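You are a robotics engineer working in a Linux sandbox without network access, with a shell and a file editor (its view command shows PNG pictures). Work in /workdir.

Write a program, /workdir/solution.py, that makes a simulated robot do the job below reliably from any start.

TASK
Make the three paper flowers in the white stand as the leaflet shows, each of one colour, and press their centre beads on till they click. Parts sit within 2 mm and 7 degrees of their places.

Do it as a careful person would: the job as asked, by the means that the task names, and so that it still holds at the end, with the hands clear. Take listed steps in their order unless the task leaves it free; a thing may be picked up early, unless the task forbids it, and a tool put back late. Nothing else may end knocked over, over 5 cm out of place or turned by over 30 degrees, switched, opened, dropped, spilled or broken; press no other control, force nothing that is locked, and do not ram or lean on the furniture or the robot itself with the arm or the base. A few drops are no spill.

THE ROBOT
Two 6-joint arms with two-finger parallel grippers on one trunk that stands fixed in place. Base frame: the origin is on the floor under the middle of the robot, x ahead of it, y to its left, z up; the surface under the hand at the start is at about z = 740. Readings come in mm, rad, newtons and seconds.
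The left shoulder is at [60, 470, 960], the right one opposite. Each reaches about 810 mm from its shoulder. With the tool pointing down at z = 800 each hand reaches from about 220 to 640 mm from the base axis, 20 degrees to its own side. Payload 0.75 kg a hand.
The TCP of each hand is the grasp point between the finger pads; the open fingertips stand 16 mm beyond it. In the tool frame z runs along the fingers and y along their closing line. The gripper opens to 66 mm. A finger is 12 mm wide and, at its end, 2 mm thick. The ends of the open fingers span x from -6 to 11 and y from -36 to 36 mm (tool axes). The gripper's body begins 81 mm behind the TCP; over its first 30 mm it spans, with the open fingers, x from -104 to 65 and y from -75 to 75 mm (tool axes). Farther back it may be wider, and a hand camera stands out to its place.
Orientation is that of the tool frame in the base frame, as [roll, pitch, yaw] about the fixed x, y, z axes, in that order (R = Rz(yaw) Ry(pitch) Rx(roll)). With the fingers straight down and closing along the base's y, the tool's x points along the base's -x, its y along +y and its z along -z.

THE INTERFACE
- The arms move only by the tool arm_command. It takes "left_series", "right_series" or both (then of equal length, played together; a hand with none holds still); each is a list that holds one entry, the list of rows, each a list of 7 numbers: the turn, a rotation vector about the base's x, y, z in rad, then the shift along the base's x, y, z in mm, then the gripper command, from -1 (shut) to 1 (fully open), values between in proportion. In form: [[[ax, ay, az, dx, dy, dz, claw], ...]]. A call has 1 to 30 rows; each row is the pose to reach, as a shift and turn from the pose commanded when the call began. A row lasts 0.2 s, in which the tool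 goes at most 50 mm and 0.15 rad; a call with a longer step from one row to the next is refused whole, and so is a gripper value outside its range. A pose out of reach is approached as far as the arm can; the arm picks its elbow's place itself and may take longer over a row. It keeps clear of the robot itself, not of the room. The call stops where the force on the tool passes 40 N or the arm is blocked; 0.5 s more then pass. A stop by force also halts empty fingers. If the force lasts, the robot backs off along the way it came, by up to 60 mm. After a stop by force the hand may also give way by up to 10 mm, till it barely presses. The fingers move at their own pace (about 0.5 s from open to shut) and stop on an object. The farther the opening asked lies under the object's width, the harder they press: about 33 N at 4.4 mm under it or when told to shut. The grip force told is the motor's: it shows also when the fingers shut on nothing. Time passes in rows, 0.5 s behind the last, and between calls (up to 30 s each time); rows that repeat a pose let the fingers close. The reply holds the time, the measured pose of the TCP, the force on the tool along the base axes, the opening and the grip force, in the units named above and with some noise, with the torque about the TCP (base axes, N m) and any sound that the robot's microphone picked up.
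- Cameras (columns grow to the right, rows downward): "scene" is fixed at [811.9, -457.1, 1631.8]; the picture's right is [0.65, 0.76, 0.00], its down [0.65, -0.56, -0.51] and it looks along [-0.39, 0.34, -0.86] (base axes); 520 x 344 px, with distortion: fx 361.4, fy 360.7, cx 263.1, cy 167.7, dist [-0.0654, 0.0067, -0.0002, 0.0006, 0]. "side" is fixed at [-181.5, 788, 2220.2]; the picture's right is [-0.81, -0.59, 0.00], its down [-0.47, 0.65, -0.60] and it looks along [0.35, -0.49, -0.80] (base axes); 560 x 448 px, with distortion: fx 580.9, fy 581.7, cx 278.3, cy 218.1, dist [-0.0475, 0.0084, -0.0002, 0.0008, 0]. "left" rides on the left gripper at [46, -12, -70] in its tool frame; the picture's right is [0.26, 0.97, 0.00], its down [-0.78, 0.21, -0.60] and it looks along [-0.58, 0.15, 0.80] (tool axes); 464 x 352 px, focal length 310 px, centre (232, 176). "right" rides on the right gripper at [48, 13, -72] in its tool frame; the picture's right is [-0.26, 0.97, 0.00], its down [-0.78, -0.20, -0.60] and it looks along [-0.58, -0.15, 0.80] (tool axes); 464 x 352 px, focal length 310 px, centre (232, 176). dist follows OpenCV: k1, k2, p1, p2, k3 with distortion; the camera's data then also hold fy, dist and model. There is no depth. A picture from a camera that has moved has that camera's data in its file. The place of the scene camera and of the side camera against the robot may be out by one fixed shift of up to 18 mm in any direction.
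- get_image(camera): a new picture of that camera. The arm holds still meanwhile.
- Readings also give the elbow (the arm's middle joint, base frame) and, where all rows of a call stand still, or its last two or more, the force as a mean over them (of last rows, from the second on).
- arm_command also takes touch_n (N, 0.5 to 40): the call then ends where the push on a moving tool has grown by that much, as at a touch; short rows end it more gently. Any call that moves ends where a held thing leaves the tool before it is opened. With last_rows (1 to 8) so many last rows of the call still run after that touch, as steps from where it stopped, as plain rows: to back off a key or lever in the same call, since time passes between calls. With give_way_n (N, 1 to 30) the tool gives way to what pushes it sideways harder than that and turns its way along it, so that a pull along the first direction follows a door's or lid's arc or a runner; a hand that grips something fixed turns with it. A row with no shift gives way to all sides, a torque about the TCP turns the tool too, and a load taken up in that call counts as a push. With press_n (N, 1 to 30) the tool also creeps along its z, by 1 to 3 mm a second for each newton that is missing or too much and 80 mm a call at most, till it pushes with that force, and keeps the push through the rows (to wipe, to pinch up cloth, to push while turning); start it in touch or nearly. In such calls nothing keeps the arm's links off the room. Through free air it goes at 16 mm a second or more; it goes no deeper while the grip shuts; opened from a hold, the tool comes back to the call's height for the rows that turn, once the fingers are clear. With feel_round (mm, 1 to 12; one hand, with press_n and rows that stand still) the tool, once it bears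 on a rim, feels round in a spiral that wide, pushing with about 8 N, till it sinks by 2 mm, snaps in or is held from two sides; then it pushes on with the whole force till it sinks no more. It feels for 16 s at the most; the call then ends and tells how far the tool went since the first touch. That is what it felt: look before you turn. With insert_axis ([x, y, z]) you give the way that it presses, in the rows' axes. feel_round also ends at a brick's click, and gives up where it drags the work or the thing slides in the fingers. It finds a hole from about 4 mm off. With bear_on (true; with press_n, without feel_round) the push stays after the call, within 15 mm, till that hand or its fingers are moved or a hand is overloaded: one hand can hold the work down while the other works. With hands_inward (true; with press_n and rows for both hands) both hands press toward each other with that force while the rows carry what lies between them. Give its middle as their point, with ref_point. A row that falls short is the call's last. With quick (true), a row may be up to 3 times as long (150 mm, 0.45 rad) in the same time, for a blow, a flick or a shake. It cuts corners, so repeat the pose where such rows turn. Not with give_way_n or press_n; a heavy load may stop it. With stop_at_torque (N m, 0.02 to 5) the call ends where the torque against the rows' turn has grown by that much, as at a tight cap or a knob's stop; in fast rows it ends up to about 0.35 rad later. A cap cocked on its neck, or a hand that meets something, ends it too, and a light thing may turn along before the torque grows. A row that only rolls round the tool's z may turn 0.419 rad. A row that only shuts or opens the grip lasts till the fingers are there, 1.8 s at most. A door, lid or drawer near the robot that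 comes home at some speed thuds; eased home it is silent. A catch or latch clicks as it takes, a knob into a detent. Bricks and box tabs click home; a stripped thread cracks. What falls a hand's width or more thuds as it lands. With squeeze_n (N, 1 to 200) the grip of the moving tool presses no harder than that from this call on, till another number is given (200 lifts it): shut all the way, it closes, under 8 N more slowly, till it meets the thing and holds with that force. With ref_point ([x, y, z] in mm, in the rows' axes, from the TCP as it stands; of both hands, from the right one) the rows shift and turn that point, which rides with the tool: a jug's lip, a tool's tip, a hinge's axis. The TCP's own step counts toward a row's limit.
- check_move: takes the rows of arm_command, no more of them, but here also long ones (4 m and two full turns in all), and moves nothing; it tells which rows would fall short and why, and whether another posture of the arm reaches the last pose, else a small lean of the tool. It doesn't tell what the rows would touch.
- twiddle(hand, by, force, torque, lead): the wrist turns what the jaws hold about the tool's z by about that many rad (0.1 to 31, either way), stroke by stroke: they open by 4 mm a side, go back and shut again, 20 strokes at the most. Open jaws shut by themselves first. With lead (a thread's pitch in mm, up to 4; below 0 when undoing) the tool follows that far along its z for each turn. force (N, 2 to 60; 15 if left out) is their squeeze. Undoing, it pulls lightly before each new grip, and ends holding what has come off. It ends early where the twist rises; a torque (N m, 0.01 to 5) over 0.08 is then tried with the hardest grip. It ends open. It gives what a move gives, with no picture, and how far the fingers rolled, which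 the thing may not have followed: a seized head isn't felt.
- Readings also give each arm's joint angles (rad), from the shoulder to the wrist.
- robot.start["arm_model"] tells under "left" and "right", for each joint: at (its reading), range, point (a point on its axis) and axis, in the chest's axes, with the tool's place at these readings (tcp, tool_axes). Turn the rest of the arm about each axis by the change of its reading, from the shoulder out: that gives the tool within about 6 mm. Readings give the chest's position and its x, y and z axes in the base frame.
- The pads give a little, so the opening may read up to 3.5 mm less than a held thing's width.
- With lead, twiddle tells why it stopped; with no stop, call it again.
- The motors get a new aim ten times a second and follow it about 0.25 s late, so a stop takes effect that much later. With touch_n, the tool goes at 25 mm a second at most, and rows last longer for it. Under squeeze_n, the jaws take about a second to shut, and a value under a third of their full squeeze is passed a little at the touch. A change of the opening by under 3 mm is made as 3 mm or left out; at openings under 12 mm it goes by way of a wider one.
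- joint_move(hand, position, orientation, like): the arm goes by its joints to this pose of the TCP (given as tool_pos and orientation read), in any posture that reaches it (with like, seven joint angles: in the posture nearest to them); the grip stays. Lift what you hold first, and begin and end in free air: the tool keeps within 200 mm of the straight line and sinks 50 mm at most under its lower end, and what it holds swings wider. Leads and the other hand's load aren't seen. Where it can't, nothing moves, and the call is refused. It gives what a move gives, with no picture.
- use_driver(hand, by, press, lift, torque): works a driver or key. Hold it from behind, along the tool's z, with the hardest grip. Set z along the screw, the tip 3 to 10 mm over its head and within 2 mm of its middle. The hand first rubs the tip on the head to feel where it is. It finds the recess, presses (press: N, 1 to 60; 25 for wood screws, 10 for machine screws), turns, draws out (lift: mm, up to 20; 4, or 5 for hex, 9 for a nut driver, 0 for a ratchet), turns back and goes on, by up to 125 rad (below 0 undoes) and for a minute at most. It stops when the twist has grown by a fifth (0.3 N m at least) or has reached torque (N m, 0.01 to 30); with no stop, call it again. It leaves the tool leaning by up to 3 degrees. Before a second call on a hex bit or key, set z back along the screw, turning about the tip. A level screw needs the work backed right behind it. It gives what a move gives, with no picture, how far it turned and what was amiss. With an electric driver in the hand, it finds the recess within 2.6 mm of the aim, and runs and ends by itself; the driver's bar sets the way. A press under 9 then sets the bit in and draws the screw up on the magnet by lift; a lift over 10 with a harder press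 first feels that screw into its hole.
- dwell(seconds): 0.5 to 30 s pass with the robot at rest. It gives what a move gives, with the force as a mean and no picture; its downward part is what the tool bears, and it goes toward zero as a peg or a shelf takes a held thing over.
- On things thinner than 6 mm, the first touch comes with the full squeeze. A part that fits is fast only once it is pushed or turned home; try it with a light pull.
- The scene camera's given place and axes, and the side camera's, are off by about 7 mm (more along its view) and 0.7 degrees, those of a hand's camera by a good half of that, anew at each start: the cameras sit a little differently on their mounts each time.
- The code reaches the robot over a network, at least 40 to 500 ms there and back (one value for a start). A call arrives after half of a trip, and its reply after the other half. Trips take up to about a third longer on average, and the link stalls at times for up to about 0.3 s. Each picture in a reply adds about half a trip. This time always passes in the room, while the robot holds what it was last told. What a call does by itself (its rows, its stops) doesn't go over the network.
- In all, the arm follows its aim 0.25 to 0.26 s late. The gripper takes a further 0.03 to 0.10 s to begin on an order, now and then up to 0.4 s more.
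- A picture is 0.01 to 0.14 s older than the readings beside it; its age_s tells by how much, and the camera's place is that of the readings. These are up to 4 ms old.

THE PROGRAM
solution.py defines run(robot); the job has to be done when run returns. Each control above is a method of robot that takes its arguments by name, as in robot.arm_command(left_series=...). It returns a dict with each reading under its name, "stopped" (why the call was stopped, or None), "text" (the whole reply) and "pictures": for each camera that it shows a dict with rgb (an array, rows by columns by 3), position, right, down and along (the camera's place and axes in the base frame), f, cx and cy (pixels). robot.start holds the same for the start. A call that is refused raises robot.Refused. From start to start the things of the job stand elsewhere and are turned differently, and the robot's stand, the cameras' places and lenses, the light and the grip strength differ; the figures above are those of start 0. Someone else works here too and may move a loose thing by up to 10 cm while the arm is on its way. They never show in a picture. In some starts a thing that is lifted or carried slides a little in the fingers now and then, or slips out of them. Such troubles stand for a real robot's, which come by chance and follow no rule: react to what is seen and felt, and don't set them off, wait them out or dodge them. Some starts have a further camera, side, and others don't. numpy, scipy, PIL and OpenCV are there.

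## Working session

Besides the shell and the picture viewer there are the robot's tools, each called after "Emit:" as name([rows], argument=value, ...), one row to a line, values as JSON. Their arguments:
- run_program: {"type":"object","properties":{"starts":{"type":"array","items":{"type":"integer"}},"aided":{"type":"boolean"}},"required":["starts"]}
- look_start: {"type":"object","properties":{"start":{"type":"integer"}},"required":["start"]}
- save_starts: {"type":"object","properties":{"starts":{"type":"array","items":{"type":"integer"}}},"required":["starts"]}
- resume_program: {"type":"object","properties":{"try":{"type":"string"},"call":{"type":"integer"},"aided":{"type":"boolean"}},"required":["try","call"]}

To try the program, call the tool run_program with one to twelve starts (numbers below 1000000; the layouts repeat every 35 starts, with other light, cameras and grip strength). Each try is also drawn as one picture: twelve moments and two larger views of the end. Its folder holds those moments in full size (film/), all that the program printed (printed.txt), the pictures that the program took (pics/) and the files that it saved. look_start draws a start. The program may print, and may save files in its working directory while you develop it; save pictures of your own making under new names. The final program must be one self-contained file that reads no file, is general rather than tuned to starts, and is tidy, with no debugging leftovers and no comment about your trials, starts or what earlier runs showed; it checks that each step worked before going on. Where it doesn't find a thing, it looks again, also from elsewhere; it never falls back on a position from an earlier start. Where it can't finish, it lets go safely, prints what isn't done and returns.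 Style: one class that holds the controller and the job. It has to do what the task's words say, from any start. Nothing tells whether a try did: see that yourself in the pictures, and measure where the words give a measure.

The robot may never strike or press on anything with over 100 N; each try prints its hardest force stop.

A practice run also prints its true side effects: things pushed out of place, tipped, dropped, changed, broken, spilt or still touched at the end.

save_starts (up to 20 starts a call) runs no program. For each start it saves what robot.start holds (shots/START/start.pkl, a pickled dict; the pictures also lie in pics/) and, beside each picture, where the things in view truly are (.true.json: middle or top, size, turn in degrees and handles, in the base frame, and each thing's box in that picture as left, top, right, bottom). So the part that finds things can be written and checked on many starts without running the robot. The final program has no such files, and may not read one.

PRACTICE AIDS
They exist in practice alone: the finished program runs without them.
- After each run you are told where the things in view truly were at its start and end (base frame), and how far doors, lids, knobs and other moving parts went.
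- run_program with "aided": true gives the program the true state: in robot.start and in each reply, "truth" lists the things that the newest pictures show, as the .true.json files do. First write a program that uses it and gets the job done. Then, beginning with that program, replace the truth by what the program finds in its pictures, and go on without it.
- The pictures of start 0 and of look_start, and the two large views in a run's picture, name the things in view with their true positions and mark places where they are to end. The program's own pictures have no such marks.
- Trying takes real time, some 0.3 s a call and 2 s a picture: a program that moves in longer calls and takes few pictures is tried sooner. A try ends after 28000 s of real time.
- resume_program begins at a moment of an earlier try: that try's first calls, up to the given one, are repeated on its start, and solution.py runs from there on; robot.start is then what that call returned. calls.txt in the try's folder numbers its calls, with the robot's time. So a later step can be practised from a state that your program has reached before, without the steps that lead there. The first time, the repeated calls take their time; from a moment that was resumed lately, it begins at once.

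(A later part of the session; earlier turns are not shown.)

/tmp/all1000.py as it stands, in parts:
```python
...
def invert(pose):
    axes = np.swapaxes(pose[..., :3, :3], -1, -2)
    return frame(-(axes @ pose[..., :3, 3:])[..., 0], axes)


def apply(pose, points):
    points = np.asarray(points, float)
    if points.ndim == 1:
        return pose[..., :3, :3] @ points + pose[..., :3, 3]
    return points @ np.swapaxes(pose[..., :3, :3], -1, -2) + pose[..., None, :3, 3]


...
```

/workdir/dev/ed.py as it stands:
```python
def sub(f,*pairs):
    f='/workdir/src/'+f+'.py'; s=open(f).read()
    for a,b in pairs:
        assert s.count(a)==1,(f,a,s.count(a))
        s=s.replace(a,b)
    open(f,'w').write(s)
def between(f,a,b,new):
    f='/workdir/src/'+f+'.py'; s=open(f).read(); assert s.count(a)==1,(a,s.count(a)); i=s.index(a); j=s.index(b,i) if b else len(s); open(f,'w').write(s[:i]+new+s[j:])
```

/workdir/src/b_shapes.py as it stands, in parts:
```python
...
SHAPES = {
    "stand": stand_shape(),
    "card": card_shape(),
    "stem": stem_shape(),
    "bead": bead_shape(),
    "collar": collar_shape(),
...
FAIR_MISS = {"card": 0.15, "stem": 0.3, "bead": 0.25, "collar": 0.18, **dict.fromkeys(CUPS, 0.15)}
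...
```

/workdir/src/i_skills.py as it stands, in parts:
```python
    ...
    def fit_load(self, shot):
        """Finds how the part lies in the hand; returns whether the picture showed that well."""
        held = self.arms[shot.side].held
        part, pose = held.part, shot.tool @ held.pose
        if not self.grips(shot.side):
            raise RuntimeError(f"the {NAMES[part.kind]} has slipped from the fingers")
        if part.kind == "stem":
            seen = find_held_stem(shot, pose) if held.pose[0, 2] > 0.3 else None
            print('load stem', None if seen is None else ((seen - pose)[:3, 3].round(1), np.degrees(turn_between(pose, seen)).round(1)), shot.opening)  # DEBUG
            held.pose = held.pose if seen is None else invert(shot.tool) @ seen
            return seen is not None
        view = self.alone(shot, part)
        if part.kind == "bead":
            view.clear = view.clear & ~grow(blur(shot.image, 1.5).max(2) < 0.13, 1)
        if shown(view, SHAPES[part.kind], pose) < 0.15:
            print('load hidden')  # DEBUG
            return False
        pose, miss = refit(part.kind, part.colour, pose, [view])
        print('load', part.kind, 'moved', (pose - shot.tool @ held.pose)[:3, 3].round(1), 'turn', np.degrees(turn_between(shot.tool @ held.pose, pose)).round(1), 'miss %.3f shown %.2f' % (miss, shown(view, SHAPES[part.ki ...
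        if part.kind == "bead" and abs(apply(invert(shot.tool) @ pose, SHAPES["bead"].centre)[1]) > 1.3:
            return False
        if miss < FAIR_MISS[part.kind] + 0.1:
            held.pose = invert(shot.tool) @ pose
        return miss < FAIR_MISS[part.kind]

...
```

```bash
cd /workdir; cat src/j_job.py src/z_run.py
```

```text
    # ------------------------------------------------------------ the steps

    def lay_card(self, side, _):
        """Drops the card into the stand's recess, which two of its holes tell the place of."""
        hover = shifted(self.tool_for(side, "card", None), self.stand.pose[:3, 3] + 18 * UP)
        holes = {}
        for x in (-PITCH, PITCH, 0.0):
            hole = self.sight(side, hover, find_hole, apply(self.stand.pose, [x, 0, -RECESS]), 8) if len(holes) < 2 else None
            if hole is not None:
                holes[x] = hole
        if len(holes) < 2:
            raise RuntimeError("there is no view past the card")
        low, high = sorted(holes)
        along = holes[high] - holes[low]
        if abs(length(along) - (high - low)) > 2.5:
            self.stand.sure = False
            raise RuntimeError("the stand's holes don't agree")
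        middle = (holes[low] + holes[high] - (low + high) * unit(along)) / 2
        self.move_stand(frame(middle + RECESS * UP, rotation(2, heading(along))))
        self.travel(side, shifted(self.tool_for(side, "card", None), self.stand.pose[:3, 3] + 18 * UP))
        self.fit_load(self.look(side))
        tool = shifted(self.tool_for(side, "card", None), self.release_pose("card", None)[:3, 3])
        self.lower(side, tool, (5, 0), -1)
        self.let_go(side, self.seat("card", None), 6)
        self.rise(side, 20)

    def settle_card(self, *_):
        """Looks at the card in the stand, and draws each of its ends into the recess if it lies on the rim."""
        ends = box_corners((-87, 87), [0], [RECESS])
        for play in (0.42, 0.65, 0.85, 1.1, 1.1, 2.0):
            for shot in self.views_of(apply(self.stand.pose, box_corners(np.linspace(-105, 105, 9), (-34, 34), [0])), 230):
                rim = find_rim(shot, self.stand.pose)
                if rim is not None:
                    break
            else:
                self.stand.sure = False
                raise RuntimeError("the stand isn't where it was")
            seat = shifted(rim, -RECESS * UP)
            card, miss = fit(SHAPES["card"], ["green"], seat, [shot], (5, 0.01, 1e-4, 0.05), (4, 2, 0, 0))
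            self.move_stand(frame(on_level(shot, project(shot, rim[:3, 3]), STAND_Z), rim[:3, :3]))
            offsets = apply(invert(seat) @ card, ends) - ends
            print('card seat', offsets.round(1).tolist(), round(float(miss), 3), 'rim z', rim[2, 3].round(1))  # DEBUG
            if miss > FAIR_MISS["card"] or length(offsets).max() > 14:
                return False
            if max((np.abs(offsets) - [0.35, 0, 0]).max(), 0.7 * np.ptp(offsets[:, 1])) < play:
                return True
            worst = np.argmax(length(offsets))
            shift = -self.stand.pose[:3, :3] @ offsets[worst]
            self.nudge(apply(self.seat("card", None), ends[worst] + offsets[worst] + UP), shift + 0.4 * unit(shift))
        return False

    def plant(self, side, flower):
        """Stands a stem in its hole, while the other hand watches its foot."""
        hole, tool = self.line_up(side, flower, find_card_hole, apply(self.stand.pose, [flower.x, 0, -RECESS]), 5, 16)
        self.travel(side, shifted(tool, 16 * UP))
        foot, tried, watched = self.arms[side].held.pose[:3, 3], [], False
        for guess in (0, 3, -3, 6, -6):
            for _ in range(2):
                posted = watched or (len(tried) < 4 and self.post_watcher(side, hole, tried))
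                self.fit_load(self.look(side))
                watched = posted and self.watch_stem(side, hole)
                if watched or not posted:
                    break
            tool = self.upright_at(side, hole + (0 if watched else guess) * unit(np.cross(tool[:3, 1], UP)))
            left = self.lower(side, tool, (9, 5.5, 1, -4.5), RECESS)
            if left > 1.8:
                self.jiggle(side)
                left = self.lower(side, tool, [-4.5], RECESS)
            if self.went_in(side, left) and self.went_in(side, self.lower(side, tool, (-9, -ENTRY), RECESS)):
                self.let_go(side, self.seat("stem", flower))
                self.rise(side, 65)
                return
            print('peck missed')  # DEBUG
            self.glide(side, shifted(tool, 16 * UP), foot, 5.0, force=np.zeros(3))
        raise RuntimeError("the stem missed its hole")

    def find_tip(self, shot, flower):
        """Notes how a flower's stem leans; returns whether the picture shows the tip of its pin."""
        top = find_pin(shot, self.pin_top(flower), 9)
        if top is not None:
            flower.lean = flower.lean + top - self.pin_top(flower)
        print('lean', flower.colour, None if top is None else flower.lean.round(1))  # DEBUG
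        return top is not None

    def check_stem(self, _, flower):
        """Whether a stem's pin is seen over its hole."""
        flower.lean = np.zeros(3)
        return any(self.find_tip(shot, flower) for shot in self.close_views(self.pin_top(flower)))

    def check_under(self, side, flower):
        """Makes sure, by the last picture past the held part, that the part under it still lies as it should."""
        under = self.laid_under(self.arms[side].held.part.kind, flower)
        if under.kind != "stem":
            seat, shot = self.on_pin(under.kind, flower), self.past_load(self.arms[side].shot)
            pose, plainness = find_spin(shot, under.kind, seat)
            turned = plainness > 0.45 and abs(turn_between(seat, pose)[2]) > 1.4 * ASKEW
            if turned or not has_colour(shot, under.kind, under.colour, pose):
                under.sure = False
                raise RuntimeError(f"the {NAMES[under.kind]} doesn't lie as it did")

    def depth_for(self, side, flower, tool):
        """How far the held part is led down its pin from a pose at the tip; the fingertips stay out of the cup under it."""
        held = self.arms[side].held
        under = self.laid_under(held.part.kind, flower).kind
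        depth = self.pin_top(flower)[2] - self.release_pose(held.part.kind, flower)[2, 3]
        if under in CUPS:
            rim = self.seat(under, flower)[2, 3] + SHAPES[under].height
            depth = min(depth, apply(tool, finger_ends(0))[:, 2].min() - rim + (0.5 if under == "small" else -1.5))
        print('depth', round(depth, 1))  # DEBUG
        if depth < 2:
            held.tries = TRIES_PER_GRASP
            raise RuntimeError(f"the {NAMES[held.part.kind]} sits badly in the fingers")
        return max(depth, 4.5 if under == "small" else 3.5)

    def over_pin(self, side, tool, top):
        """Feels the held part onto a pin's top, from a pose of the tool with its foot there; returns both, corrected.

        The pin shows through the hub of a cup or collar. A bead hides it, and is tried a little to either side instead.
        """
        held = self.arms[side].held
        aside = 1.3 * rotation(2, heading(tool[:3, 0]) + np.pi / 2 * (held.tries - 1))[:, 0]
        self.travel(side, shifted(tool, 13 * UP))
        self.lower(side, tool, [7], 0)
        for step in (0, 1, -2):
            if held.part.kind == "bead":
                top = top + step * aside
                tool = shifted(tool, step * aside)
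            self.lower(side, tool, [4], 0)
            if held.part.kind != "bead":
                shot = self.look(side)
                if step:
                    self.fit_load(shot)
                top = find_pin_under(shot, shot.tool @ held.pose, SHAPES[held.part.kind].hub, top)
                tool = shifted(tool, top - apply(tool, held.pose[:3, 3]))
            free = self.lower(side, tool, (2, 0, -2), 0) < 1.7
            if free:
                break
        if held.part.kind == "bead" and not free:
            raise RuntimeError("the bead doesn't find the pin")
        if not self.went_in(side, self.lower(side, tool, [-4.5], 0)):
            held.tries += TRIES_PER_GRASP * (held.part.kind == "bead")
            raise RuntimeError(f"the {NAMES[held.part.kind]} missed the pin")
        return tool, top

    def check_threaded(self, side, flower):
        """Makes sure that the pin's top is seen in or over the held part's hub, and that the part hasn't turned in the fingers."""
        held, shot = self.arms[side].held, self.look(side)
        pose = shot.tool @ held.pose
        seen, plainness = find_spin(shot, held.part.kind, pose)
        if plainness > 0.45 and length(turn_between(pose, seen)) > 0.8 * ASKEW:
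            held.pose = invert(shot.tool) @ seen
            raise RuntimeError(f"the {NAMES[held.part.kind]} has turned in the fingers")
        if find_pin(shot, apply(pose, apply(invert(pose), self.pin_top(flower)) * UP), 4) is None:
            raise RuntimeError(f"the {NAMES[held.part.kind]} isn't on the pin")

    @staticmethod
    def right_up(flower):
        """Notes that a leaning pin is being brought back near its place; returns the shift that does so."""
        shift = -flower.lean * max(1 - 1.5 / max(length(flower.lean), 1e-6), 0)
        flower.lean = flower.lean + shift
        return shift

    def thread(self, side, flower):
        """Threads a collar, a cup or a bead onto a flower's pin."""
        kind, upright = self.arms[side].held.part.kind, self.pin_top(flower) - flower.lean
        height = max(self.pin_top(each)[2] for each in self.flowers) - upright[2] + 10
        top, tool = self.line_up(side, flower, find_pin, self.pin_top(flower), 8, height)
        flower.lean = top - upright
        self.check_under(side, flower)
        if kind == "bead":
            self.bead = self.arms[side].held.part
        depth = self.depth_for(side, flower, tool)
        tool, top = self.over_pin(side, tool, top)
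        flower.lean = top - upright
        shift = self.right_up(flower)
        if depth > 6 or length(shift) > 0.7:
            self.lower(side, shifted(tool, shift), np.linspace(-4.5, -depth, int(depth / 7) + 2)[1:], 0)
        for _ in range(3):
            if kind in ("middle", "small") and self.tool_pose(side)[2, 3] < tool[2, 3] - depth - 0.9:
                self.lower(side, shifted(tool, shift), [-depth], 0)
        if kind != "bead":
            self.check_threaded(side, flower)
        self.let_go(side, self.on_pin(kind, flower), PLAY[kind])
        self.back_out(side, min(GRASPS[kind].width + PLAY[kind], OPEN), flower)
        if kind == "bead":
            self.open_to(side, 45)

    def straighten(self, part, kind, flower, pose, lift):
        """Turns the petals of a kind if they lie askew at a pose; the part that is being checked then needs another look."""
        if abs(turn_between(pose, self.seat(kind, flower))[2]) > ASKEW * (1 + 0.2 * min(part.twists, 3)):
            part.twists += 1
            self.twist(kind, flower, pose, lift)
            raise RuntimeError(f"the {NAMES[kind]} lay askew")

    def check_petals(self, part, flower):
        """Whether a cup or collar is seen uppermost on its pin."""
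        for shot in self.close_views(self.pin_top(flower)):
            pose = find_petals(shot, part.kind, part.colour, self.on_pin(part.kind, flower)) if self.find_tip(shot, flower) else None
            if pose is not None:
                break
        else:
            return False
        self.straighten(part, part.kind, flower, pose, 4.0)
        return True

    def straddle(self, bead):
        """Lets the dome of a bead at a pose nest lightly between two fingertips; returns the hand and the dome's middle in its frame.

        Where the tool has to lean, it leans along the closing line, so that the push can still go straight down.
        """
        axes, tilts = all_round(0, 10, 20, 29, 38)
        axes, tilts = (axes[:, None] @ rotation(2, [np.pi / 2, -np.pi / 2])).reshape(-1, 3, 3), np.repeat(tilts, 2)
        shape, gaps = SHAPES["bead"], STRADDLE + 6 * tilts
        middles = FINGERTIPS * [1, 1, 0] + np.outer(TIP + np.sqrt(shape.radius ** 2 - gaps ** 2 / 4), UP)
        tools = frame(apply(bead, shape.waist * UP) + 2 * axes[..., 2] * [1, 1, 0], axes) @ frame(-middles)
        side, best = self.easiest([tools], 7 * tilts, gaps.max(), self.obstacles_round(bead))
        self.set_opening(side, 45)
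        self.travel(side, shifted(tools[best], 22 * UP))
        seen, miss = fit(shape, ["brown"], bead, [self.look(side)], (3, 1e-3, 1e-4, 1e-4), (3, 1.5, 0, 0))
        print('straddle', side, _p(tools[best]), (seen - bead)[:3, 3].round(1), 'miss %.2f' % miss, gaps[best].round(1))  # DEBUG
        if miss > FAIR_MISS["bead"] + 0.25 * (length((seen - bead)[:3, 3]) < 2):
            raise RuntimeError("the bead isn't where it was")
        tool, middle = shifted(tools[best], (seen - bead)[:3, 3]), middles[best]
        self.set_opening(side, gaps[best])
        self.send(side, [self.arms[side].aim] * 2, squeeze_n=200)
        self.steer(side, shifted(tool, 9 * UP), middle, (1.2, 2.0), 2)
        self.steer(side, shifted(tool, 3.5 * UP), middle, (0.7, 1.3))
        self.glide(side, shifted(tool, -1.5 * UP), middle, 2.0, force=-0.4 * NUDGE * UP)
        print('touch', (apply(self.tool_pose(side), middle) - apply(tool, middle)).round(1), self.arms[side].opening)  # DEBUG
        return side, middle

    def press(self, side, point):
        """Bears down on the bead with a point of the tool, harder and harder till it clicks, and eases off.

        The commands lead the soft joints by what they give under each force.
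        """
        arm = self.arms[side]
        start, aims, spot, trim = arm.aim, [arm.aim], apply(self.tool_pose(side), point), np.zeros(3)
        for force in range(3, 31, 3):
            drift = apply(self.tool_pose(side), point) - spot
            print('press', force - 3, self.bead.clicked, drift.round(1), arm.opening, self.reply[side + '_ft_force'])  # DEBUG
            if self.bead.clicked or drift[2] < -8 or length(drift[:2]) > 6:
                break
            trim = np.r_[trim[:2] - 0.7 * drift[:2], np.clip(drift[2], -4, 0) - 1]
            aims.append(forward(side, inverse(side, shifted(start, trim)) + give_under(side, arm.joints, point, -force * UP)))
            self.send(side, aims[-1:] * 2)
        self.send(side, aims[::-1])
        print('eased', (apply(self.tool_pose(side), point) - spot).round(1))  # DEBUG

    def fasten(self, part, flower, pose):
        """Sets a flower upright by its bead, which is at a pose, and presses that home unless it has clicked."""
        self.bead = part
        side, point = self.straddle(pose)
        try:
            if length(flower.lean) > 2:
                self.glide(side, shifted(self.tool_pose(side), -flower.lean), point, 2.0, force=-NUDGE * UP)
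                flower.lean = np.zeros(3)
            if not part.clicked:
                self.press(side, point)
        finally:
            self.set_opening(side, 17)
            self.send(side, [self.arms[side].aim] * 3)
        self.glide(side, shifted(self.tool_pose(side), 5 * UP), point, 2.0, force=np.zeros(3))
        self.set_opening(side, 45)
        self.rise(side, 22)
        if not part.clicked:
            raise RuntimeError("the bead hasn't clicked")

    def check_bead(self, part, flower):
        """Whether a bead is seen on its flower; None if it had to be pressed home or its flower had to be set straight."""
        seat = shifted(self.on_pin("bead", flower), UNCLICKED * (not part.clicked) * UP)
        for shot in self.close_views(self.pin_top(flower)):
            pose, miss = fit(SHAPES["bead"], ["brown"], seat, [shot], (5, 1e-3, 1e-4, 1e-4), (8, 4, 2, 0, 0))
            print('bead', flower.colour, (pose - seat)[:3, 3].round(1), 'miss %.2f' % miss, part.clicked)  # DEBUG
            if miss < FAIR_MISS["bead"]:
                flower.lean = (pose - self.seat("bead", flower))[:3, 3] * [1, 1, 0]
                bloom = find_bloom(shot, flower.colour, self.on_pin("large", flower))
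                if bloom is not None and length((bloom - pose)[:2, 3]) < 5:
                    spin = frame(axes=rotation(2, turn_between(self.seat("large", flower), bloom)[2]))
                    break
        else:
            return False
        if part.clicked and length(flower.lean) > ASLANT:
            self.locate_stand()
            flower.lean = (pose - self.seat("bead", flower))[:3, 3] * [1, 1, 0]
        if part.clicked and length(flower.lean) < ASLANT:
            self.straighten(part, "large", flower, self.on_pin("large", flower) @ spin, -0.7)
            return True
        self.fasten(part, flower, pose)
        return None

    def confirm(self, part, flower):
        """Makes sure that a part is in its place; if it isn't, the part under it is in doubt too."""
        check = {"card": self.settle_card, "stem": self.check_stem, "bead": self.check_bead}.get(part.kind, self.check_petals)
        verdict = check(part, flower)
        part.sure = bool(verdict)
        if verdict or verdict is None:
            return
        if flower and self.locate_stand():
            raise RuntimeError("the stand has moved")
        if flower and part.kind != "stem":
            self.laid_under(part.kind, flower).sure = False
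        part.last, part.pose, part.placed, part.clicked = part.pose[:3, 3] * [1, 1, 0] + STAND_Z * UP, None, None, False
        raise RuntimeError(f"the {NAMES[part.kind]} isn't in its place")

    def advance(self, kind, flower):
        """Does the next thing toward putting one part in its place."""
        side = next((side for side, arm in self.arms.items() if arm.held), None)
        parts = [part for part in self.parts if part.kind == kind and not part.placed
                 and (kind not in CUPS or part.colour == flower.colour)]
        if kind == "stem" and self.stem_in(flower):
            self.stem_in(flower).placed = flower
        laid = self.laid(kind, flower)
        shaded = [part for part in self.resting_parts() if part.shaded and part.misses < 3 and kind == "stem"]
        if not self.stand.sure:
            self.locate_stand()
        elif side:
            self.deliver(side, flower, not laid and any(part is self.arms[side].held.part for part in parts))
        elif laid:
            self.confirm(laid, flower)
        elif shaded:
            self.fetch(shaded[0], flower, due=False)
        else:
            known = [part for part in parts if part.pose is not None]
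            lost = [part for part in parts if part.pose is None and part.last is not None]
            self.fetch(self.choose(known, flower) if known and not lost else (lost + parts)[0], flower, due=True)

    def fetch(self, part, flower, due):
        """Does the next thing toward getting a loose part into a hand, to go to its place if it is due there, else aside."""
        if not part.sure:
            self.locate(part)
        elif not part.pried and self.jamming_peg(part) is not None:
            self.pry(part, self.jamming_peg(part))
        elif part.misses >= 3:
            self.shove(part)
        else:
            part.misses += 1
            self.pick(part, self.plan(part, flower, due))

    def deliver(self, side, flower, due):
        """Puts the held part in its place if it is due there and held fit for that; else puts it down."""
        held = self.arms[side].held
        held.tries, held.bound = held.tries + 1, None
        if held.detours or held.tries > TRIES_PER_GRASP or not due:
            self.put_down(side, flower)
            return
        held.bound = Record(seat=self.seat(held.part.kind, flower), holder=flower or self.stand)
        try:
            {"card": self.lay_card, "stem": self.plant}.get(held.part.kind, self.thread)(side, flower)
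        finally:
            if not self.arms[side].held:
                held.part.placed = flower or self.stand

    def attempt(self, action, *arguments):
        """Runs an action, after getting over the last mishap; returns whether it went without one."""
        try:
            if self.troubled:
                self.back_off()
                self.troubled = False
            action(*arguments)
        except (RuntimeError, self.robot.Refused) as trouble:
            print(f"Trouble: {trouble}.")
            self.troubled = True
        return not self.troubled

    def open_steps(self):
        parts = [self.laid(step.kind, step.flower) for step in self.steps]
        return [step for step, part in zip(self.steps, parts) if not (part and part.sure)]

    def follow_leaflet(self):
        """Always works on the first step that is still open. A flower that can't be finished is left as it is."""
        while True:
            stuck = [step.flower for step in self.open_steps() if step.patience <= 0]
            step = next((step for step in self.open_steps() if all(flower and flower is not step.flower for flower in stuck)), None)
            if step is None:
                return
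            began = self.reply["clock"]
            step.patience -= 0.2 if self.attempt(self.advance, step.kind, step.flower) else max(1, (self.reply["clock"] - began) / 30)

    def withdraw(self):
        """Puts down what a hand still holds and takes both hands away."""
        for side, arm in self.arms.items():
            if arm.held:
                self.put_down(side, self.flowers[-1])
            if not arm.parked:
                self.park(side)

    def work(self):
        """Makes the flowers, and looks each of them over once more at the end."""
        if self.stand.sure or any(self.attempt(self.survey) for _ in range(3)):
            self.follow_leaflet()
            for part in self.parts:
                part.sure &= part.kind != "bead"
            self.follow_leaflet()
        any(self.attempt(self.withdraw) for _ in range(4))
        for step in self.open_steps():
            print(f"Not done: the {NAMES[step.kind]}" + (f" of the {step.flower.colour} flower." if step.flower else "."))
        if not self.open_steps():
            print("The three flowers are made.")


def run(robot):
    Florist(robot).work()
```

```bash
cd /workdir; python - <<'E'
exec(open('/workdir/dev/ed.py').read())
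sub('i_skills',('''        if part.kind == "bead" and abs(apply(invert(shot.tool) @ pose, SHAPES["bead"].centre)[1]) > 1.3:
            return False
        if miss < FAIR_MISS[part.kind] + 0.1:
            held.pose = invert(shot.tool) @ pose
''','''        seen = invert(shot.tool) @ pose
        if part.kind == "bead" and (abs(apply(seen, SHAPES["bead"].centre)[1]) > 1.3 or abs((seen - held.pose)[1, 2]) > 0.2):
            return False
        if miss < FAIR_MISS[part.kind] + 0.1:
            held.pose = seen
'''))
E
cat dev/fakes.sh; (time dev/fakes.sh 0 22) 2>&1 | tail -30; cat src/d_head.py src/e_calib.py src/f_move.py
```

```text
#!/bin/bash
cd /workdir
printf "%s\n" "$@" | xargs -P2 -I{} sh -c 'timeout 900 python3 dev/fake.py {} ${SEED:-1} ${RATE:-0} >/tmp/fk{}.txt 2>&1; echo "{}: $(grep -h -E "^(Trouble|Traceback|[A-Za-z]*Error|The three|calls)" runs/fake{}/trace.txt | sed "s/Trouble: //;s/ pics.*clock/ t/;s/\.[0-9]* real.*//" | uniq -c | sed "s/^ *1 //;s/^ *//" | tr "\n" " " | cut -c1-300) $(grep -c "FAKE touch" runs/fake{}/trace.txt) touches"'
22: The three flowers are made. calls 574 t 883  0 touches
0: The three flowers are made. calls 612 t 932  0 touches

real	0m51.350s
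user	1m38.389s
sys	0m0.984s

# ---------------------------------------------------------------- the job

# How far joint offsets, link lengths, base place, base tilt, camera place and camera turn may be off.
ARM_ERRORS = np.array([.015, .015, .015, .06, .04, .06, 3, 3, 4, 4, 4, .006, .006, .5, .5, .5, .004, .004, .004])
FINGERTIPS = np.array([3.6, 0.0, 16.0])
# The corner of the shut fingertips that is lowest when the tool leans.
CORNER = np.array([-1.4, 0.0, TIP])
# Where each hand looks at the whole table from: x, y, z, the lean's azimuth off the radial one, its tilt (degrees).
OVERVIEW = {
    "left": ((480, 385, 1105, 15, 35), (405, 200, 1020, 20, 40), (490, 260, 980, 30, 50), (335, -80, 975, 35, 50),
             (290, 105, 1000, 110, 50), (330, 330, 960, 175, 15), (300, 425, 1075, 160, 15),
             (465, 385, 1030, -170, 20), (480, 315, 1020, -160, 20), (445, 155, 990, -140, 15)),
    "right": ((470, -415, 1065, -20, 30), (550, -410, 1035, -15, 45), (545, -235, 1010, -25, 50),
              (385, -85, 980, -20, 50), (310, 110, 1035, -50, 50), (440, -115, 1080, -75, 30),
              (530, -300, 990, -110, 35), (370, -50, 985, -145, 5), (480, -240, 985, 200, 5), (300, -205, 1050, 150, 20)),
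}
# The tool's tilts (degrees), with their costs, at which its camera looks down on a thing, or at it from the side.
DOWNWARD = {28: 0, 20: 0.05, 36: 0.05, 44: 0.25, 52: 0.5, 60: 0.9, 5: 0.5}
SIDEWAYS = {-23: 0, -13: 0.3, -31: 0.3, 76: 0, 67: 0.3}


class Florist:
    """Controls both arms and does the job. A step that goes wrong raises RuntimeError and is tried again."""

    def __init__(self, robot):
        self.robot = robot
        self.arms = {}
        for side in SIDES:
            picture = robot.start["pictures"][side]
            axes = Rotation.from_matrix(np.transpose([picture[name] for name in ("right", "down", "along")]))
            tool = forward(side, read_joints(robot.start, side))
            self.arms[side] = Record(mount=invert(tool) @ frame(picture["position"], axes.as_matrix()),
                                     white=white_of([picture["rgb"]]), aim=tool, grip=1.0, bias=np.zeros(6),
                                     roughness=np.ones(6), synced=False, parked=False, held=None, shot=None)
            self.set_errors(side, np.zeros(len(ARM_ERRORS)), [])
        self.bead = None
        self.take_readings(robot.start)
        self.overview = []
        self.rounds = 0
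        self.troubled = False
        self.boards, self.blocks, self.easel, self.plain, self.cardboard = [], [], None, None, None
        self.fixtures = np.zeros((0, 4))
        self.stand = Record(kind="stand", pose=None, sure=False)
        self.flowers = [Record(colour=colour, x=x, depth=depth, lean=np.zeros(3)) for colour, x, depth in FLOWERS]
        stock = [("card", "green"), *[("stem", "green")] * 3, *[("collar", "green")] * 3,
                 *((kind, colour) for colour in COLOURS for kind in CUPS), *[("bead", "brown")] * 3]
        self.parts = [Record(kind=kind, colour=colour, pose=None, last=None, miss=0.0, sure=False, misses=0,
                             shaded=False, pried=False, twists=0, placed=None, clicked=False)
                      for kind, colour in stock]
        leaflet = [("card", None), *((kind, flower) for kind in STACK for flower in self.flowers)]
        self.steps = [Record(kind=kind, flower=flower, patience=PATIENCE) for kind, flower in leaflet]

    # ------------------------------------------------------------ calibration

    def arm_parts(self, side, errors=None):
        """An arm's true base, joint offsets, link lengths and camera mount."""
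        arm = self.arms[side]
        e = (arm.errors if errors is None else errors) * ARM_ERRORS
        base = frame(SHOULDER[side] + e[8:11], turn([e[11], e[12], 0])) @ frame(-SHOULDER[side])
        mount = frame(FINGERTIPS + e[13:16], turn(e[16:19])) @ frame(-FINGERTIPS) @ arm.mount
        return Record(base=base, offsets=e[:6], links=LINKS + [e[6], e[7], 0], mount=mount)

    def tool_pose(self, side, joints=None, model=None):
        """Where the tool truly is at these joint readings."""
        model = model or self.arms[side].model
        joints = self.arms[side].joints if joints is None else joints
        return model.base @ forward(side, joints + model.offsets, model.links)

    def joints_for(self, side, pose):
        """The joint readings at which the tool truly has this pose."""
        model = self.arms[side].model
        return inverse(side, invert(model.base) @ pose, model.links) - model.offsets

    def set_errors(self, side, errors, shots):
        arm = self.arms[side]
        arm.errors = errors
        arm.model = self.arm_parts(side)
        for shot in shots:
            if shot.side == side:
                shot.tool = self.tool_pose(side, shot.joints)
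                shot.pose = shot.tool @ arm.model.mount

    def find_fingers(self, side, shots):
        """Places the camera on the hand by the outline of the open fingers, which stay dark in all pictures."""
        arm = self.arms[side]
        dark = np.max([shot.image for shot in shots], 0).max(2) < 0.48
        filled = np.zeros(dark.shape, np.uint8)
        for pixels in blobs(grow(grow(dark, -3), 3), 3000):
            cv2.fillConvexPoly(filled, cv2.convexHull(pixels.astype(np.int32)), 1)
        view = Record(**vars(shots[0]))
        view.pose, view.clear = arm.mount, np.zeros(dark.shape, bool)
        view.clear[:270, 25:-25] = True
        view.masks = {"finger": grow(filled, -3) | (dark & grow(filled, 3))}
        pose, miss = fit(finger_shape(OPEN, roots=False), ["finger"], frame(), [view], (8, 8, 5e-4, 5e-4), (10, 4, 1.5, 1))
        if miss > 0.05:
            return False
        arm.mount = invert(pose) @ arm.mount
        self.set_errors(side, arm.errors, shots)
        for shot in shots:
            shot.clear, shot.masks = self.past_fingers(shot), {}
        return True

    def past_fingers(self, shot):
        """The pixels that the fingers leave free."""
        height, width = shot.image.shape[:2]
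        return ~grow(render(shot, finger_shape(shot.opening), shot.tool, (0, 0, width, height)) > 0.3, 2)

    @staticmethod
    def landmarks_in(shots):
        """Cups and collars that are wholly in view, as points in the cameras' frames."""
        marks = []
        for shot in shots:
            for colour in (*COLOURS, "green"):
                for kind, guess in petal_guesses(shot, colour):
                    shape = SHAPES[kind]
                    if shown(shot, shape, guess) < 0.85:
                        continue
                    pose, miss = fit(shape, [colour], guess, [shot], stages=(2.5, 0, 0))
                    if miss < 0.06 and shown(shot, shape, pose) > 0.93:
                        marks.append(Record(shot=shot, colour=colour, lift=shape.centre[2], level=pose[2, 2] > 0.985,
                                            local=apply(invert(shot.pose) @ pose, shape.centre)))
        return marks

    def guess_wrist(self, side, marks):
        """The wrist offsets at which the pictures agree best on where the landmarks lie."""
        steps = np.arange(-3.5, 3.6, 0.45)
        tries = np.zeros((len(steps) ** 3, 6))
        tries[:, 3:] = box_corners(steps, steps, steps)
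        joints = np.array([mark.shot.joints for mark in marks]) + (tries * ARM_ERRORS[:6])[:, None]
        cameras = forward(side, joints) @ self.arms[side].mount
        ways = (cameras[..., :3, :3] @ np.array([mark.local for mark in marks])[..., None])[..., 0]
        spots = cameras[..., :2, 3] + ways[..., :2] * (BOARD_Z + 4 - cameras[..., 2:3, 3]) / ways[..., 2:]
        score = -0.05 * (tries ** 2).sum(1)
        for i, a in enumerate(marks):
            for j, b in enumerate(marks[:i]):
                if a.colour == b.colour and a.shot is not b.shot:
                    score += np.exp(-(length(spots[:, i] - spots[:, j]) / 12) ** 2)
        return np.r_[tries[np.argmax(score)], np.zeros(len(ARM_ERRORS) - 6)]

    def adjust(self, marks, gate, use_range):
        """Fits both arms' errors and the landmarks' places to all sightings; returns each arm's good sightings."""
        groups = []
        for mark in marks:
            spot = on_level(mark.shot, project(mark.shot, apply(mark.shot.pose, mark.local)), BOARD_Z + 4)
            near = [g for g in groups if g.colour == mark.colour and length(np.mean(g.spots, 0) - spot) < gate]
            if not near:
                near = [Record(colour=mark.colour, spots=[], marks=[])]
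                groups += near
            near[0].spots.append(spot)
            near[0].marks.append(mark)
        groups = [g for g in groups if len(g.marks) > 1]
        if not groups:
            return {side: 0 for side in SIDES}
        seen = {side: [(k, mark) for k, g in enumerate(groups) for mark in g.marks if mark.shot.side == side]
                for side in SIDES}
        lifts = np.array([np.median([mark.lift for mark in g.marks]) for g in groups])
        level = np.array([np.mean([mark.level for mark in g.marks]) > 0.6 for g in groups])
        floors, doubt, count = np.full(len(groups), BOARD_Z - 2), np.full(len(groups), 5.0), len(ARM_ERRORS)

        def misfits(x, side):
            if not seen[side]:
                return np.zeros((0, 3))
            model = self.arm_parts(side, x[SIDES.index(side) * count:][:count])
            cameras = self.tool_pose(side, np.array([mark.shot.joints for _, mark in seen[side]]), model) @ model.mount
            places = x[2 * count:].reshape(-1, 3)[[k for k, _ in seen[side]]]
            due, got = apply(invert(cameras), places[:, None])[:, 0], np.array([mark.local for _, mark in seen[side]])
            return np.c_[(due[:, :2] / due[:, 2:] - got[:, :2] / got[:, 2:]) / 1e-3,
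                         (due[:, 2] / got[:, 2] - 1) / 0.02 * use_range]

        def residuals(x, softness):
            errors = np.concatenate([misfits(x, side) for side in SIDES])
            squared = (errors ** 2).sum(1, keepdims=True) / softness ** 2 + 1e-9
            return np.r_[(errors * np.sqrt(np.log1p(squared) / squared)).ravel(), x[:2 * count],
                         (x[2 * count + 2::3] - lifts - floors) / doubt]

        x = np.r_[self.arms["left"].errors, self.arms["right"].errors, np.ravel([np.mean(g.spots, 0) for g in groups])]
        for softness in (30, 8, 3):
            x = least_squares(residuals, x, args=(softness,), method="lm", ftol=1e-4).x
        if use_range:
            feet, tries = x[2 * count + 2::3] - lifts, np.linspace(-6, 6, 49)[:, None]
            nearest = np.where(feet + tries > (TABLE_Z + BOARD_Z) / 2, BOARD_Z, TABLE_Z)
            closeness = np.exp(-((feet + tries - nearest) / 1.2) ** 2) * level
            best = np.argmax(closeness.sum(1) - 0.01 * tries[:, 0] ** 2)
            floors, doubt = nearest[best], np.where(closeness[best] > 0.2, 0.7, 8.0)
            x = least_squares(residuals, x, args=(3,), method="lm", ftol=1e-4).x
        for k, side in enumerate(SIDES):
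            self.set_errors(side, x[k * count:][:count], self.overview)
        return {side: int((length(misfits(x, side)) < 4).sum()) for side in SIDES}

    def calibrate(self):
        """Learns from the overview how far each arm and camera truly is from its readings."""
        marks = self.landmarks_in(self.overview)
        for side in SIDES:
            own = [mark for mark in marks if mark.shot.side == side]
            if len(own) < 6:
                return False
            self.set_errors(side, self.guess_wrist(side, own), self.overview)
        self.adjust(marks, 25, False)
        return min(self.adjust(self.landmarks_in(self.overview), 10, True).values()) >= 9

    # ------------------------------------------------------------ moving

    def take_readings(self, reply):
        self.reply = reply
        if self.bead and "snap" in reply["text"]:
            self.bead.clicked = True
        for side, arm in self.arms.items():
            arm.joints, arm.opening = read_joints(reply, side), reply[side + "_grip_width"]

    def send(self, side, aims, **options):
        """Plays commanded poses, one a row."""
        arm = self.arms[side]
        arm.parked, aims = False, in_rows(arm.aim, aims)
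        for first in range(0, len(aims), 21):
            batch = aims[first:first + 21]
            rows = [[*map(float, turn_between(arm.aim, aim)), *map(float, aim[:3, 3] - arm.aim[:3, 3]), arm.grip]
                    for aim in batch]
            self.take_readings(self.robot.arm_command(**{side + "_series": [rows]}, **options))
            arm.aim = batch[-1]
            if self.reply["stopped"] or "out of reach" in self.reply["text"]:
                self.guess_aim(side)
                raise RuntimeError(f"the {side} arm stopped ({self.reply['stopped'] or 'out of reach'})")

    def guess_aim(self, side):
        """Reckons from the readings what the arm has been told, where that is no longer known."""
        arm = self.arms[side]
        arm.aim, arm.synced = forward(side, arm.joints - self.band(side, arm.joints).mean(0)), False

    def jump(self, side, aim):
        """Goes through free air to a commanded pose, which makes the arm's aim known exactly."""
        self.take_readings(self.robot.joint_move(
            hand=side, position=aim[:3, 3].tolist(), like=joint_readings(side, inverse(side, aim)),
            orientation=Rotation.from_matrix(aim[:3, :3]).as_euler("xyz").tolist()))
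        self.arms[side].aim, self.arms[side].synced = aim, True

    def set_opening(self, side, opening):
        """Sets the opening that the next rows ask for."""
        self.arms[side].grip = float(np.clip(2 * opening / OPEN - 1, -1, 1))

    def band(self, side, joints):
        """The least and the most by which each joint at rest leads its command."""
        arm, (sag, friction) = self.arms[side], joint_loads(side, joints)
        return sag + arm.bias + np.outer([-1, 1], friction * arm.roughness)

    def follow(self, side, path):
        """Moves along a finely sampled path of joint readings, with the commands leading by the friction."""
        arm = self.arms[side]
        bands = np.linspace(self.band(side, path[0]), self.band(side, path[-1]), len(path) - 1)
        lead, commands = path[0] - inverse(side, arm.aim), []
        for before, joints, band in zip(path, path[1:], bands):
            lead = np.clip(lead - 4 * (joints - before), *band)
            commands.append(joints - lead)
        aims, rows = forward(side, np.array(commands)), [arm.aim]
        for k, aim in enumerate(aims[1:]):
            left = length(aims[-1, :3, 3] - aim[:3, 3])
            if (length(aim[:3, 3] - rows[-1][:3, 3]) > min(46, 10 + 0.8 * left)
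                    or length(turn_between(rows[-1], aim)) > 0.145):
                rows.append(aims[k])
        self.send(side, rows[1:] + [aims[-1]] * 2)

    def path_through(self, side, poses):
        """Joint readings from the present ones through true poses, finely sampled."""
        knots = [self.arms[side].joints, *(self.joints_for(side, pose) for pose in poses)]
        pieces = [np.linspace(a, b, int(np.abs((b - a) * [1, 1, 1, .5, .5, .4]).sum() / 0.006) + 2)[1:]
                  for a, b in zip(knots, knots[1:])]
        return np.concatenate([knots[:1], *pieces])

    def travel(self, side, pose, alone=True):
        """Takes the tool to a pose by the lowest way that has room, arriving from above."""
        arm, other = self.arms[side], OTHER[side]
        if alone and not self.arms[other].parked:
            self.park(other)
        if not arm.synced:
            self.jump(side, arm.aim)
        start, best = self.tool_pose(side), None
        obstacles = np.r_[self.obstacles(), arm_balls(other, self.arms[other].joints)]
        opening = max(arm.opening, (arm.grip + 1) * OPEN / 2)
        enough = min(22, self.room(side, np.array([start, pose]), opening, obstacles).min() - 2)
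        for height in (0, 830, 880, 930, 980, 1030):
            rise = np.arange(start[2, 3] + 25, height + 25, 25) - start[2, 3]
            fall = np.arange(pose[2, 3] + 12, max(height + 25, pose[2, 3] + 13), 25)[::-1] - pose[2, 3]
            knots = [shifted(start, up * UP) for up in rise] + [shifted(pose, up * UP) for up in fall]
            path = self.path_through(side, [within_reach(side, knot) for knot in knots] + [pose])
            poses = self.tool_pose(side, path[::5])
            away = np.minimum(*(length((poses - end)[:, :3].reshape(-1, 12) * np.tile([80, 80, 80, 1], 3))
                                for end in (start, pose)))
            spare = (self.room(side, poses, opening, obstacles) - np.minimum(enough + 0.15 * away, 25)).min()
            if best is None or spare > best[0]:
                best = spare, path
            if spare >= 0:
                break
        print('travel', side, height, round(float(best[0]), 1), len(best[1])) if height or best[0] < 0 else None  # DEBUG
        self.follow(side, best[1])
        lead = arm.joints - inverse(side, arm.aim)
        if np.abs(lead - np.clip(lead, *self.band(side, arm.joints)))[:3].max() > 0.016:
            print('implausible lead', side, (1000 * lead).round(), (1000 * self.band(side, arm.joints)).round())  # DEBUG
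            self.guess_aim(side)
            self.jump(side, arm.aim)

    def park(self, side):
        """Takes a hand out of the other's way."""
        arm = self.arms[side]
        rest = frame([290, 450 * MIRROR[side], 1080], leaning(np.pi, 0))
        if self.overview:
            self.travel(side, rest @ frame(axes=rotation(2, np.clip(arm.joints[5], -2.4, 2.4))), alone=False)
        else:
            self.jump(side, rest)
        arm.parked = True

    def best_aim(self, side, joints, aim, goal, point, seconds, force):
        """The next command that most surely brings a point of the tool to its place in the goal pose.

        Small turns only unsettle the wrist, so the command keeps its orientation if that is nearly right.
        """
        wanted = self.joints_for(side, goal)
        band, step = self.band(side, wanted) - give_under(side, wanted, point, force), wanted - joints
        fresh = forward(side, wanted - band.mean(0) + np.clip(step / 0.004, -1, 1) * (band[1] - band[0]) / 2)
        if length(turn_between(aim, fresh)) < (0.02 if length(step) > 0.04 else 0.05):
            fresh = frame(fresh[:3, 3], aim[:3, :3])
        weights = np.array([1, 1, 0.3])
        levers = weights @ jacobian(side, wanted)[:3] ** 2
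        draws = np.random.default_rng(0).normal(size=(600, 3))
        draws[0] = 0
        for spread in (3.0, 1.0, 0.3):
            tries = shifted(fresh, draws * spread * [1, 1, 1.5])
            rests, variances = after_friction(joints, inverse(side, tries), band, seconds)
            misses = apply(self.tool_pose(side, rests), point) - apply(goal, point)
            best = np.argmin(misses ** 2 @ weights + variances @ levers)
            fresh = tries[best]
        return fresh, rests[best]

    def glide(self, side, goal, point=FINGERTIPS, pace=8.0, rest=1, force=None):
        """Moves straight to a near pose, so many mm a row, and rests there for some rows.

        In free air it learns from the outcome. In touch it is given the force that the point is to exert.
        """
        arm = self.arms[side]
        start, before = self.tool_pose(side), arm.joints
        swing = turn_between(start, goal)
        way = apply(goal, point) - apply(start, point)
        count = int(max(length(way) / pace, length(swing) / 0.08)) + 1
        joints, aims = before, [arm.aim]
        arm.bias *= 0.9 if force is None else 1.0
        for k in range(1, count + 1):
            axes = turn(swing * k / count) @ start[:3, :3]
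            pose = frame(apply(start, point) + way * k / count - axes @ point, axes)
            aim, joints = self.best_aim(side, joints, aims[-1], pose, point, 1.0 + 0.2 * rest if k == count else 0.2,
                                        np.zeros(3) if force is None else force)
            aims.append(aim)
        self.send(side, aims[1:] + aims[-1:] * rest)
        if force is not None:
            return
        surprise, step = np.clip(arm.joints - joints, -0.008, 0.008), arm.joints - before
        arm.bias += 0.26 * surprise
        dragged = -np.sign(step) * (np.abs(step) > 0.003) * surprise / joint_loads(side, joints)[1]
        arm.roughness = np.clip(arm.roughness + 0.04 * dragged, 0.7, 1.4)

    def steer(self, side, goal, point=FINGERTIPS, within=(1.0, 1.0), tries=4, pace=8.0):
        """Glides, and corrects, till the tool's point is within so many mm of its place, sideways and in height.

        It doesn't push on where something is in the way. Returns the miss that is left.
        """
        for k in range(tries + 1):
            miss = apply(self.tool_pose(side), point) - apply(goal, point)
            if k == tries or (k and length(miss) > 7) or (length(miss[:2]) < within[0] and abs(miss[2]) < within[1]):
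                return miss
            self.glide(side, goal, point, pace, rest=14 if length(miss) < 2 else 1)

    def rise(self, side, height, pace=7.0):
        self.glide(side, within_reach(side, shifted(self.tool_pose(side), height * UP), 602), pace=pace)

    def resting_parts(self, but=None):
        """The parts, save one, that have a known place and aren't in a hand."""
        skipped = [but, *(arm.held.part for arm in self.arms.values() if arm.held)]
        return [part for part in self.parts if part.pose is not None and not any(part is other for other in skipped)]

    def obstacles(self, but=None):
        """All that is known to stand on the table, as balls: x, y, z, radius."""
        things = [thing for thing in [self.stand, *self.resting_parts(but)] if thing.pose is not None]
        return np.concatenate([self.fixtures, *(as_balls(thing.kind, thing.pose) for thing in things)])

    def room(self, side, poses, opening, obstacles, load=True):
        """For each pose, the least gap from the hand and its load to the obstacles, the boards and the robot's body."""
        held = self.arms[side].held if load else None
        corners = apply(poses, hand_corners(opening))
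        gaps = [(corners[..., 2] - (BOARD_Z if load else np.minimum(self.floor_under(corners, 40), BOARD_Z))).min(-1)]
        gaps.append(body_gap(side, forward(side, self.joints_for(side, poses)), opening))
        if load:
            gaps.append(apply(poses, FINGERTIPS)[:, 2] - BOARD_Z - 4)
        wrists = apply(poses, [0, 0, -90])
        pairs = np.nonzero(cdist(wrists, obstacles[:, :3]) < 200 + obstacles[:, 3])
        local = np.einsum("nij,ni->nj", poses[pairs[0], :3, :3], obstacles[pairs[1], :3] - poses[pairs[0], :3, 3])
        near = hand_gap(local, opening)
        if held:
            shape = SHAPES[held.part.kind]
            inside = apply(invert(held.pose), local)
            beyond = np.maximum(np.abs(inside - shape.centre) - np.ptp(shape.points, axis=0) / 2, 0)
            near = np.minimum(near, length(beyond))
            gaps.append(apply(poses @ held.pose, shape.balls[:, :3])[..., 2].min(-1) - BOARD_Z - 4)
        gaps = np.min(gaps, 0)
        np.minimum.at(gaps, pairs[0], near - obstacles[pairs[1], 3])
        return gaps

    def look(self, side):
        """A picture from the hand's camera, with the camera's true place."""
        arm, picture = self.arms[side], self.robot.get_image(camera=side)["pictures"][side]
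        shot = Record(side=side, image=(picture["rgb"] / arm.white).astype(np.float32), joints=arm.joints,
                      opening=arm.opening, focal=picture["f"], centre=np.array([picture["cx"], picture["cy"]]) - 0.5,
                      tool=self.tool_pose(side), masks={})
        shot.pose = shot.tool @ arm.model.mount
        shot.clear = self.past_fingers(shot)
        arm.shot = shot
        return shot

    def look_round(self, side, offset):
        """Takes one hand's pictures of the whole table, from its usual places shifted by an offset."""
        shots = []
        self.set_opening(side, OPEN)
        for *place, azimuth, tilt in OVERVIEW[side]:
            azimuth = np.radians(azimuth) + heading(place - SHOULDER[side])
            self.travel(side, within_reach(side, frame(place + offset, leaning(azimuth, np.radians(tilt)))))
            shots.append(self.look(side))
        return shots

    def new_offset(self):
        """A shift that makes each round of pictures differ from those before it."""
        self.rounds += 1
        return apply(frame(axes=rotation(2, 2.4 * self.rounds)), [22.0, 0.0, 0.0]) * (self.rounds > 1)
```

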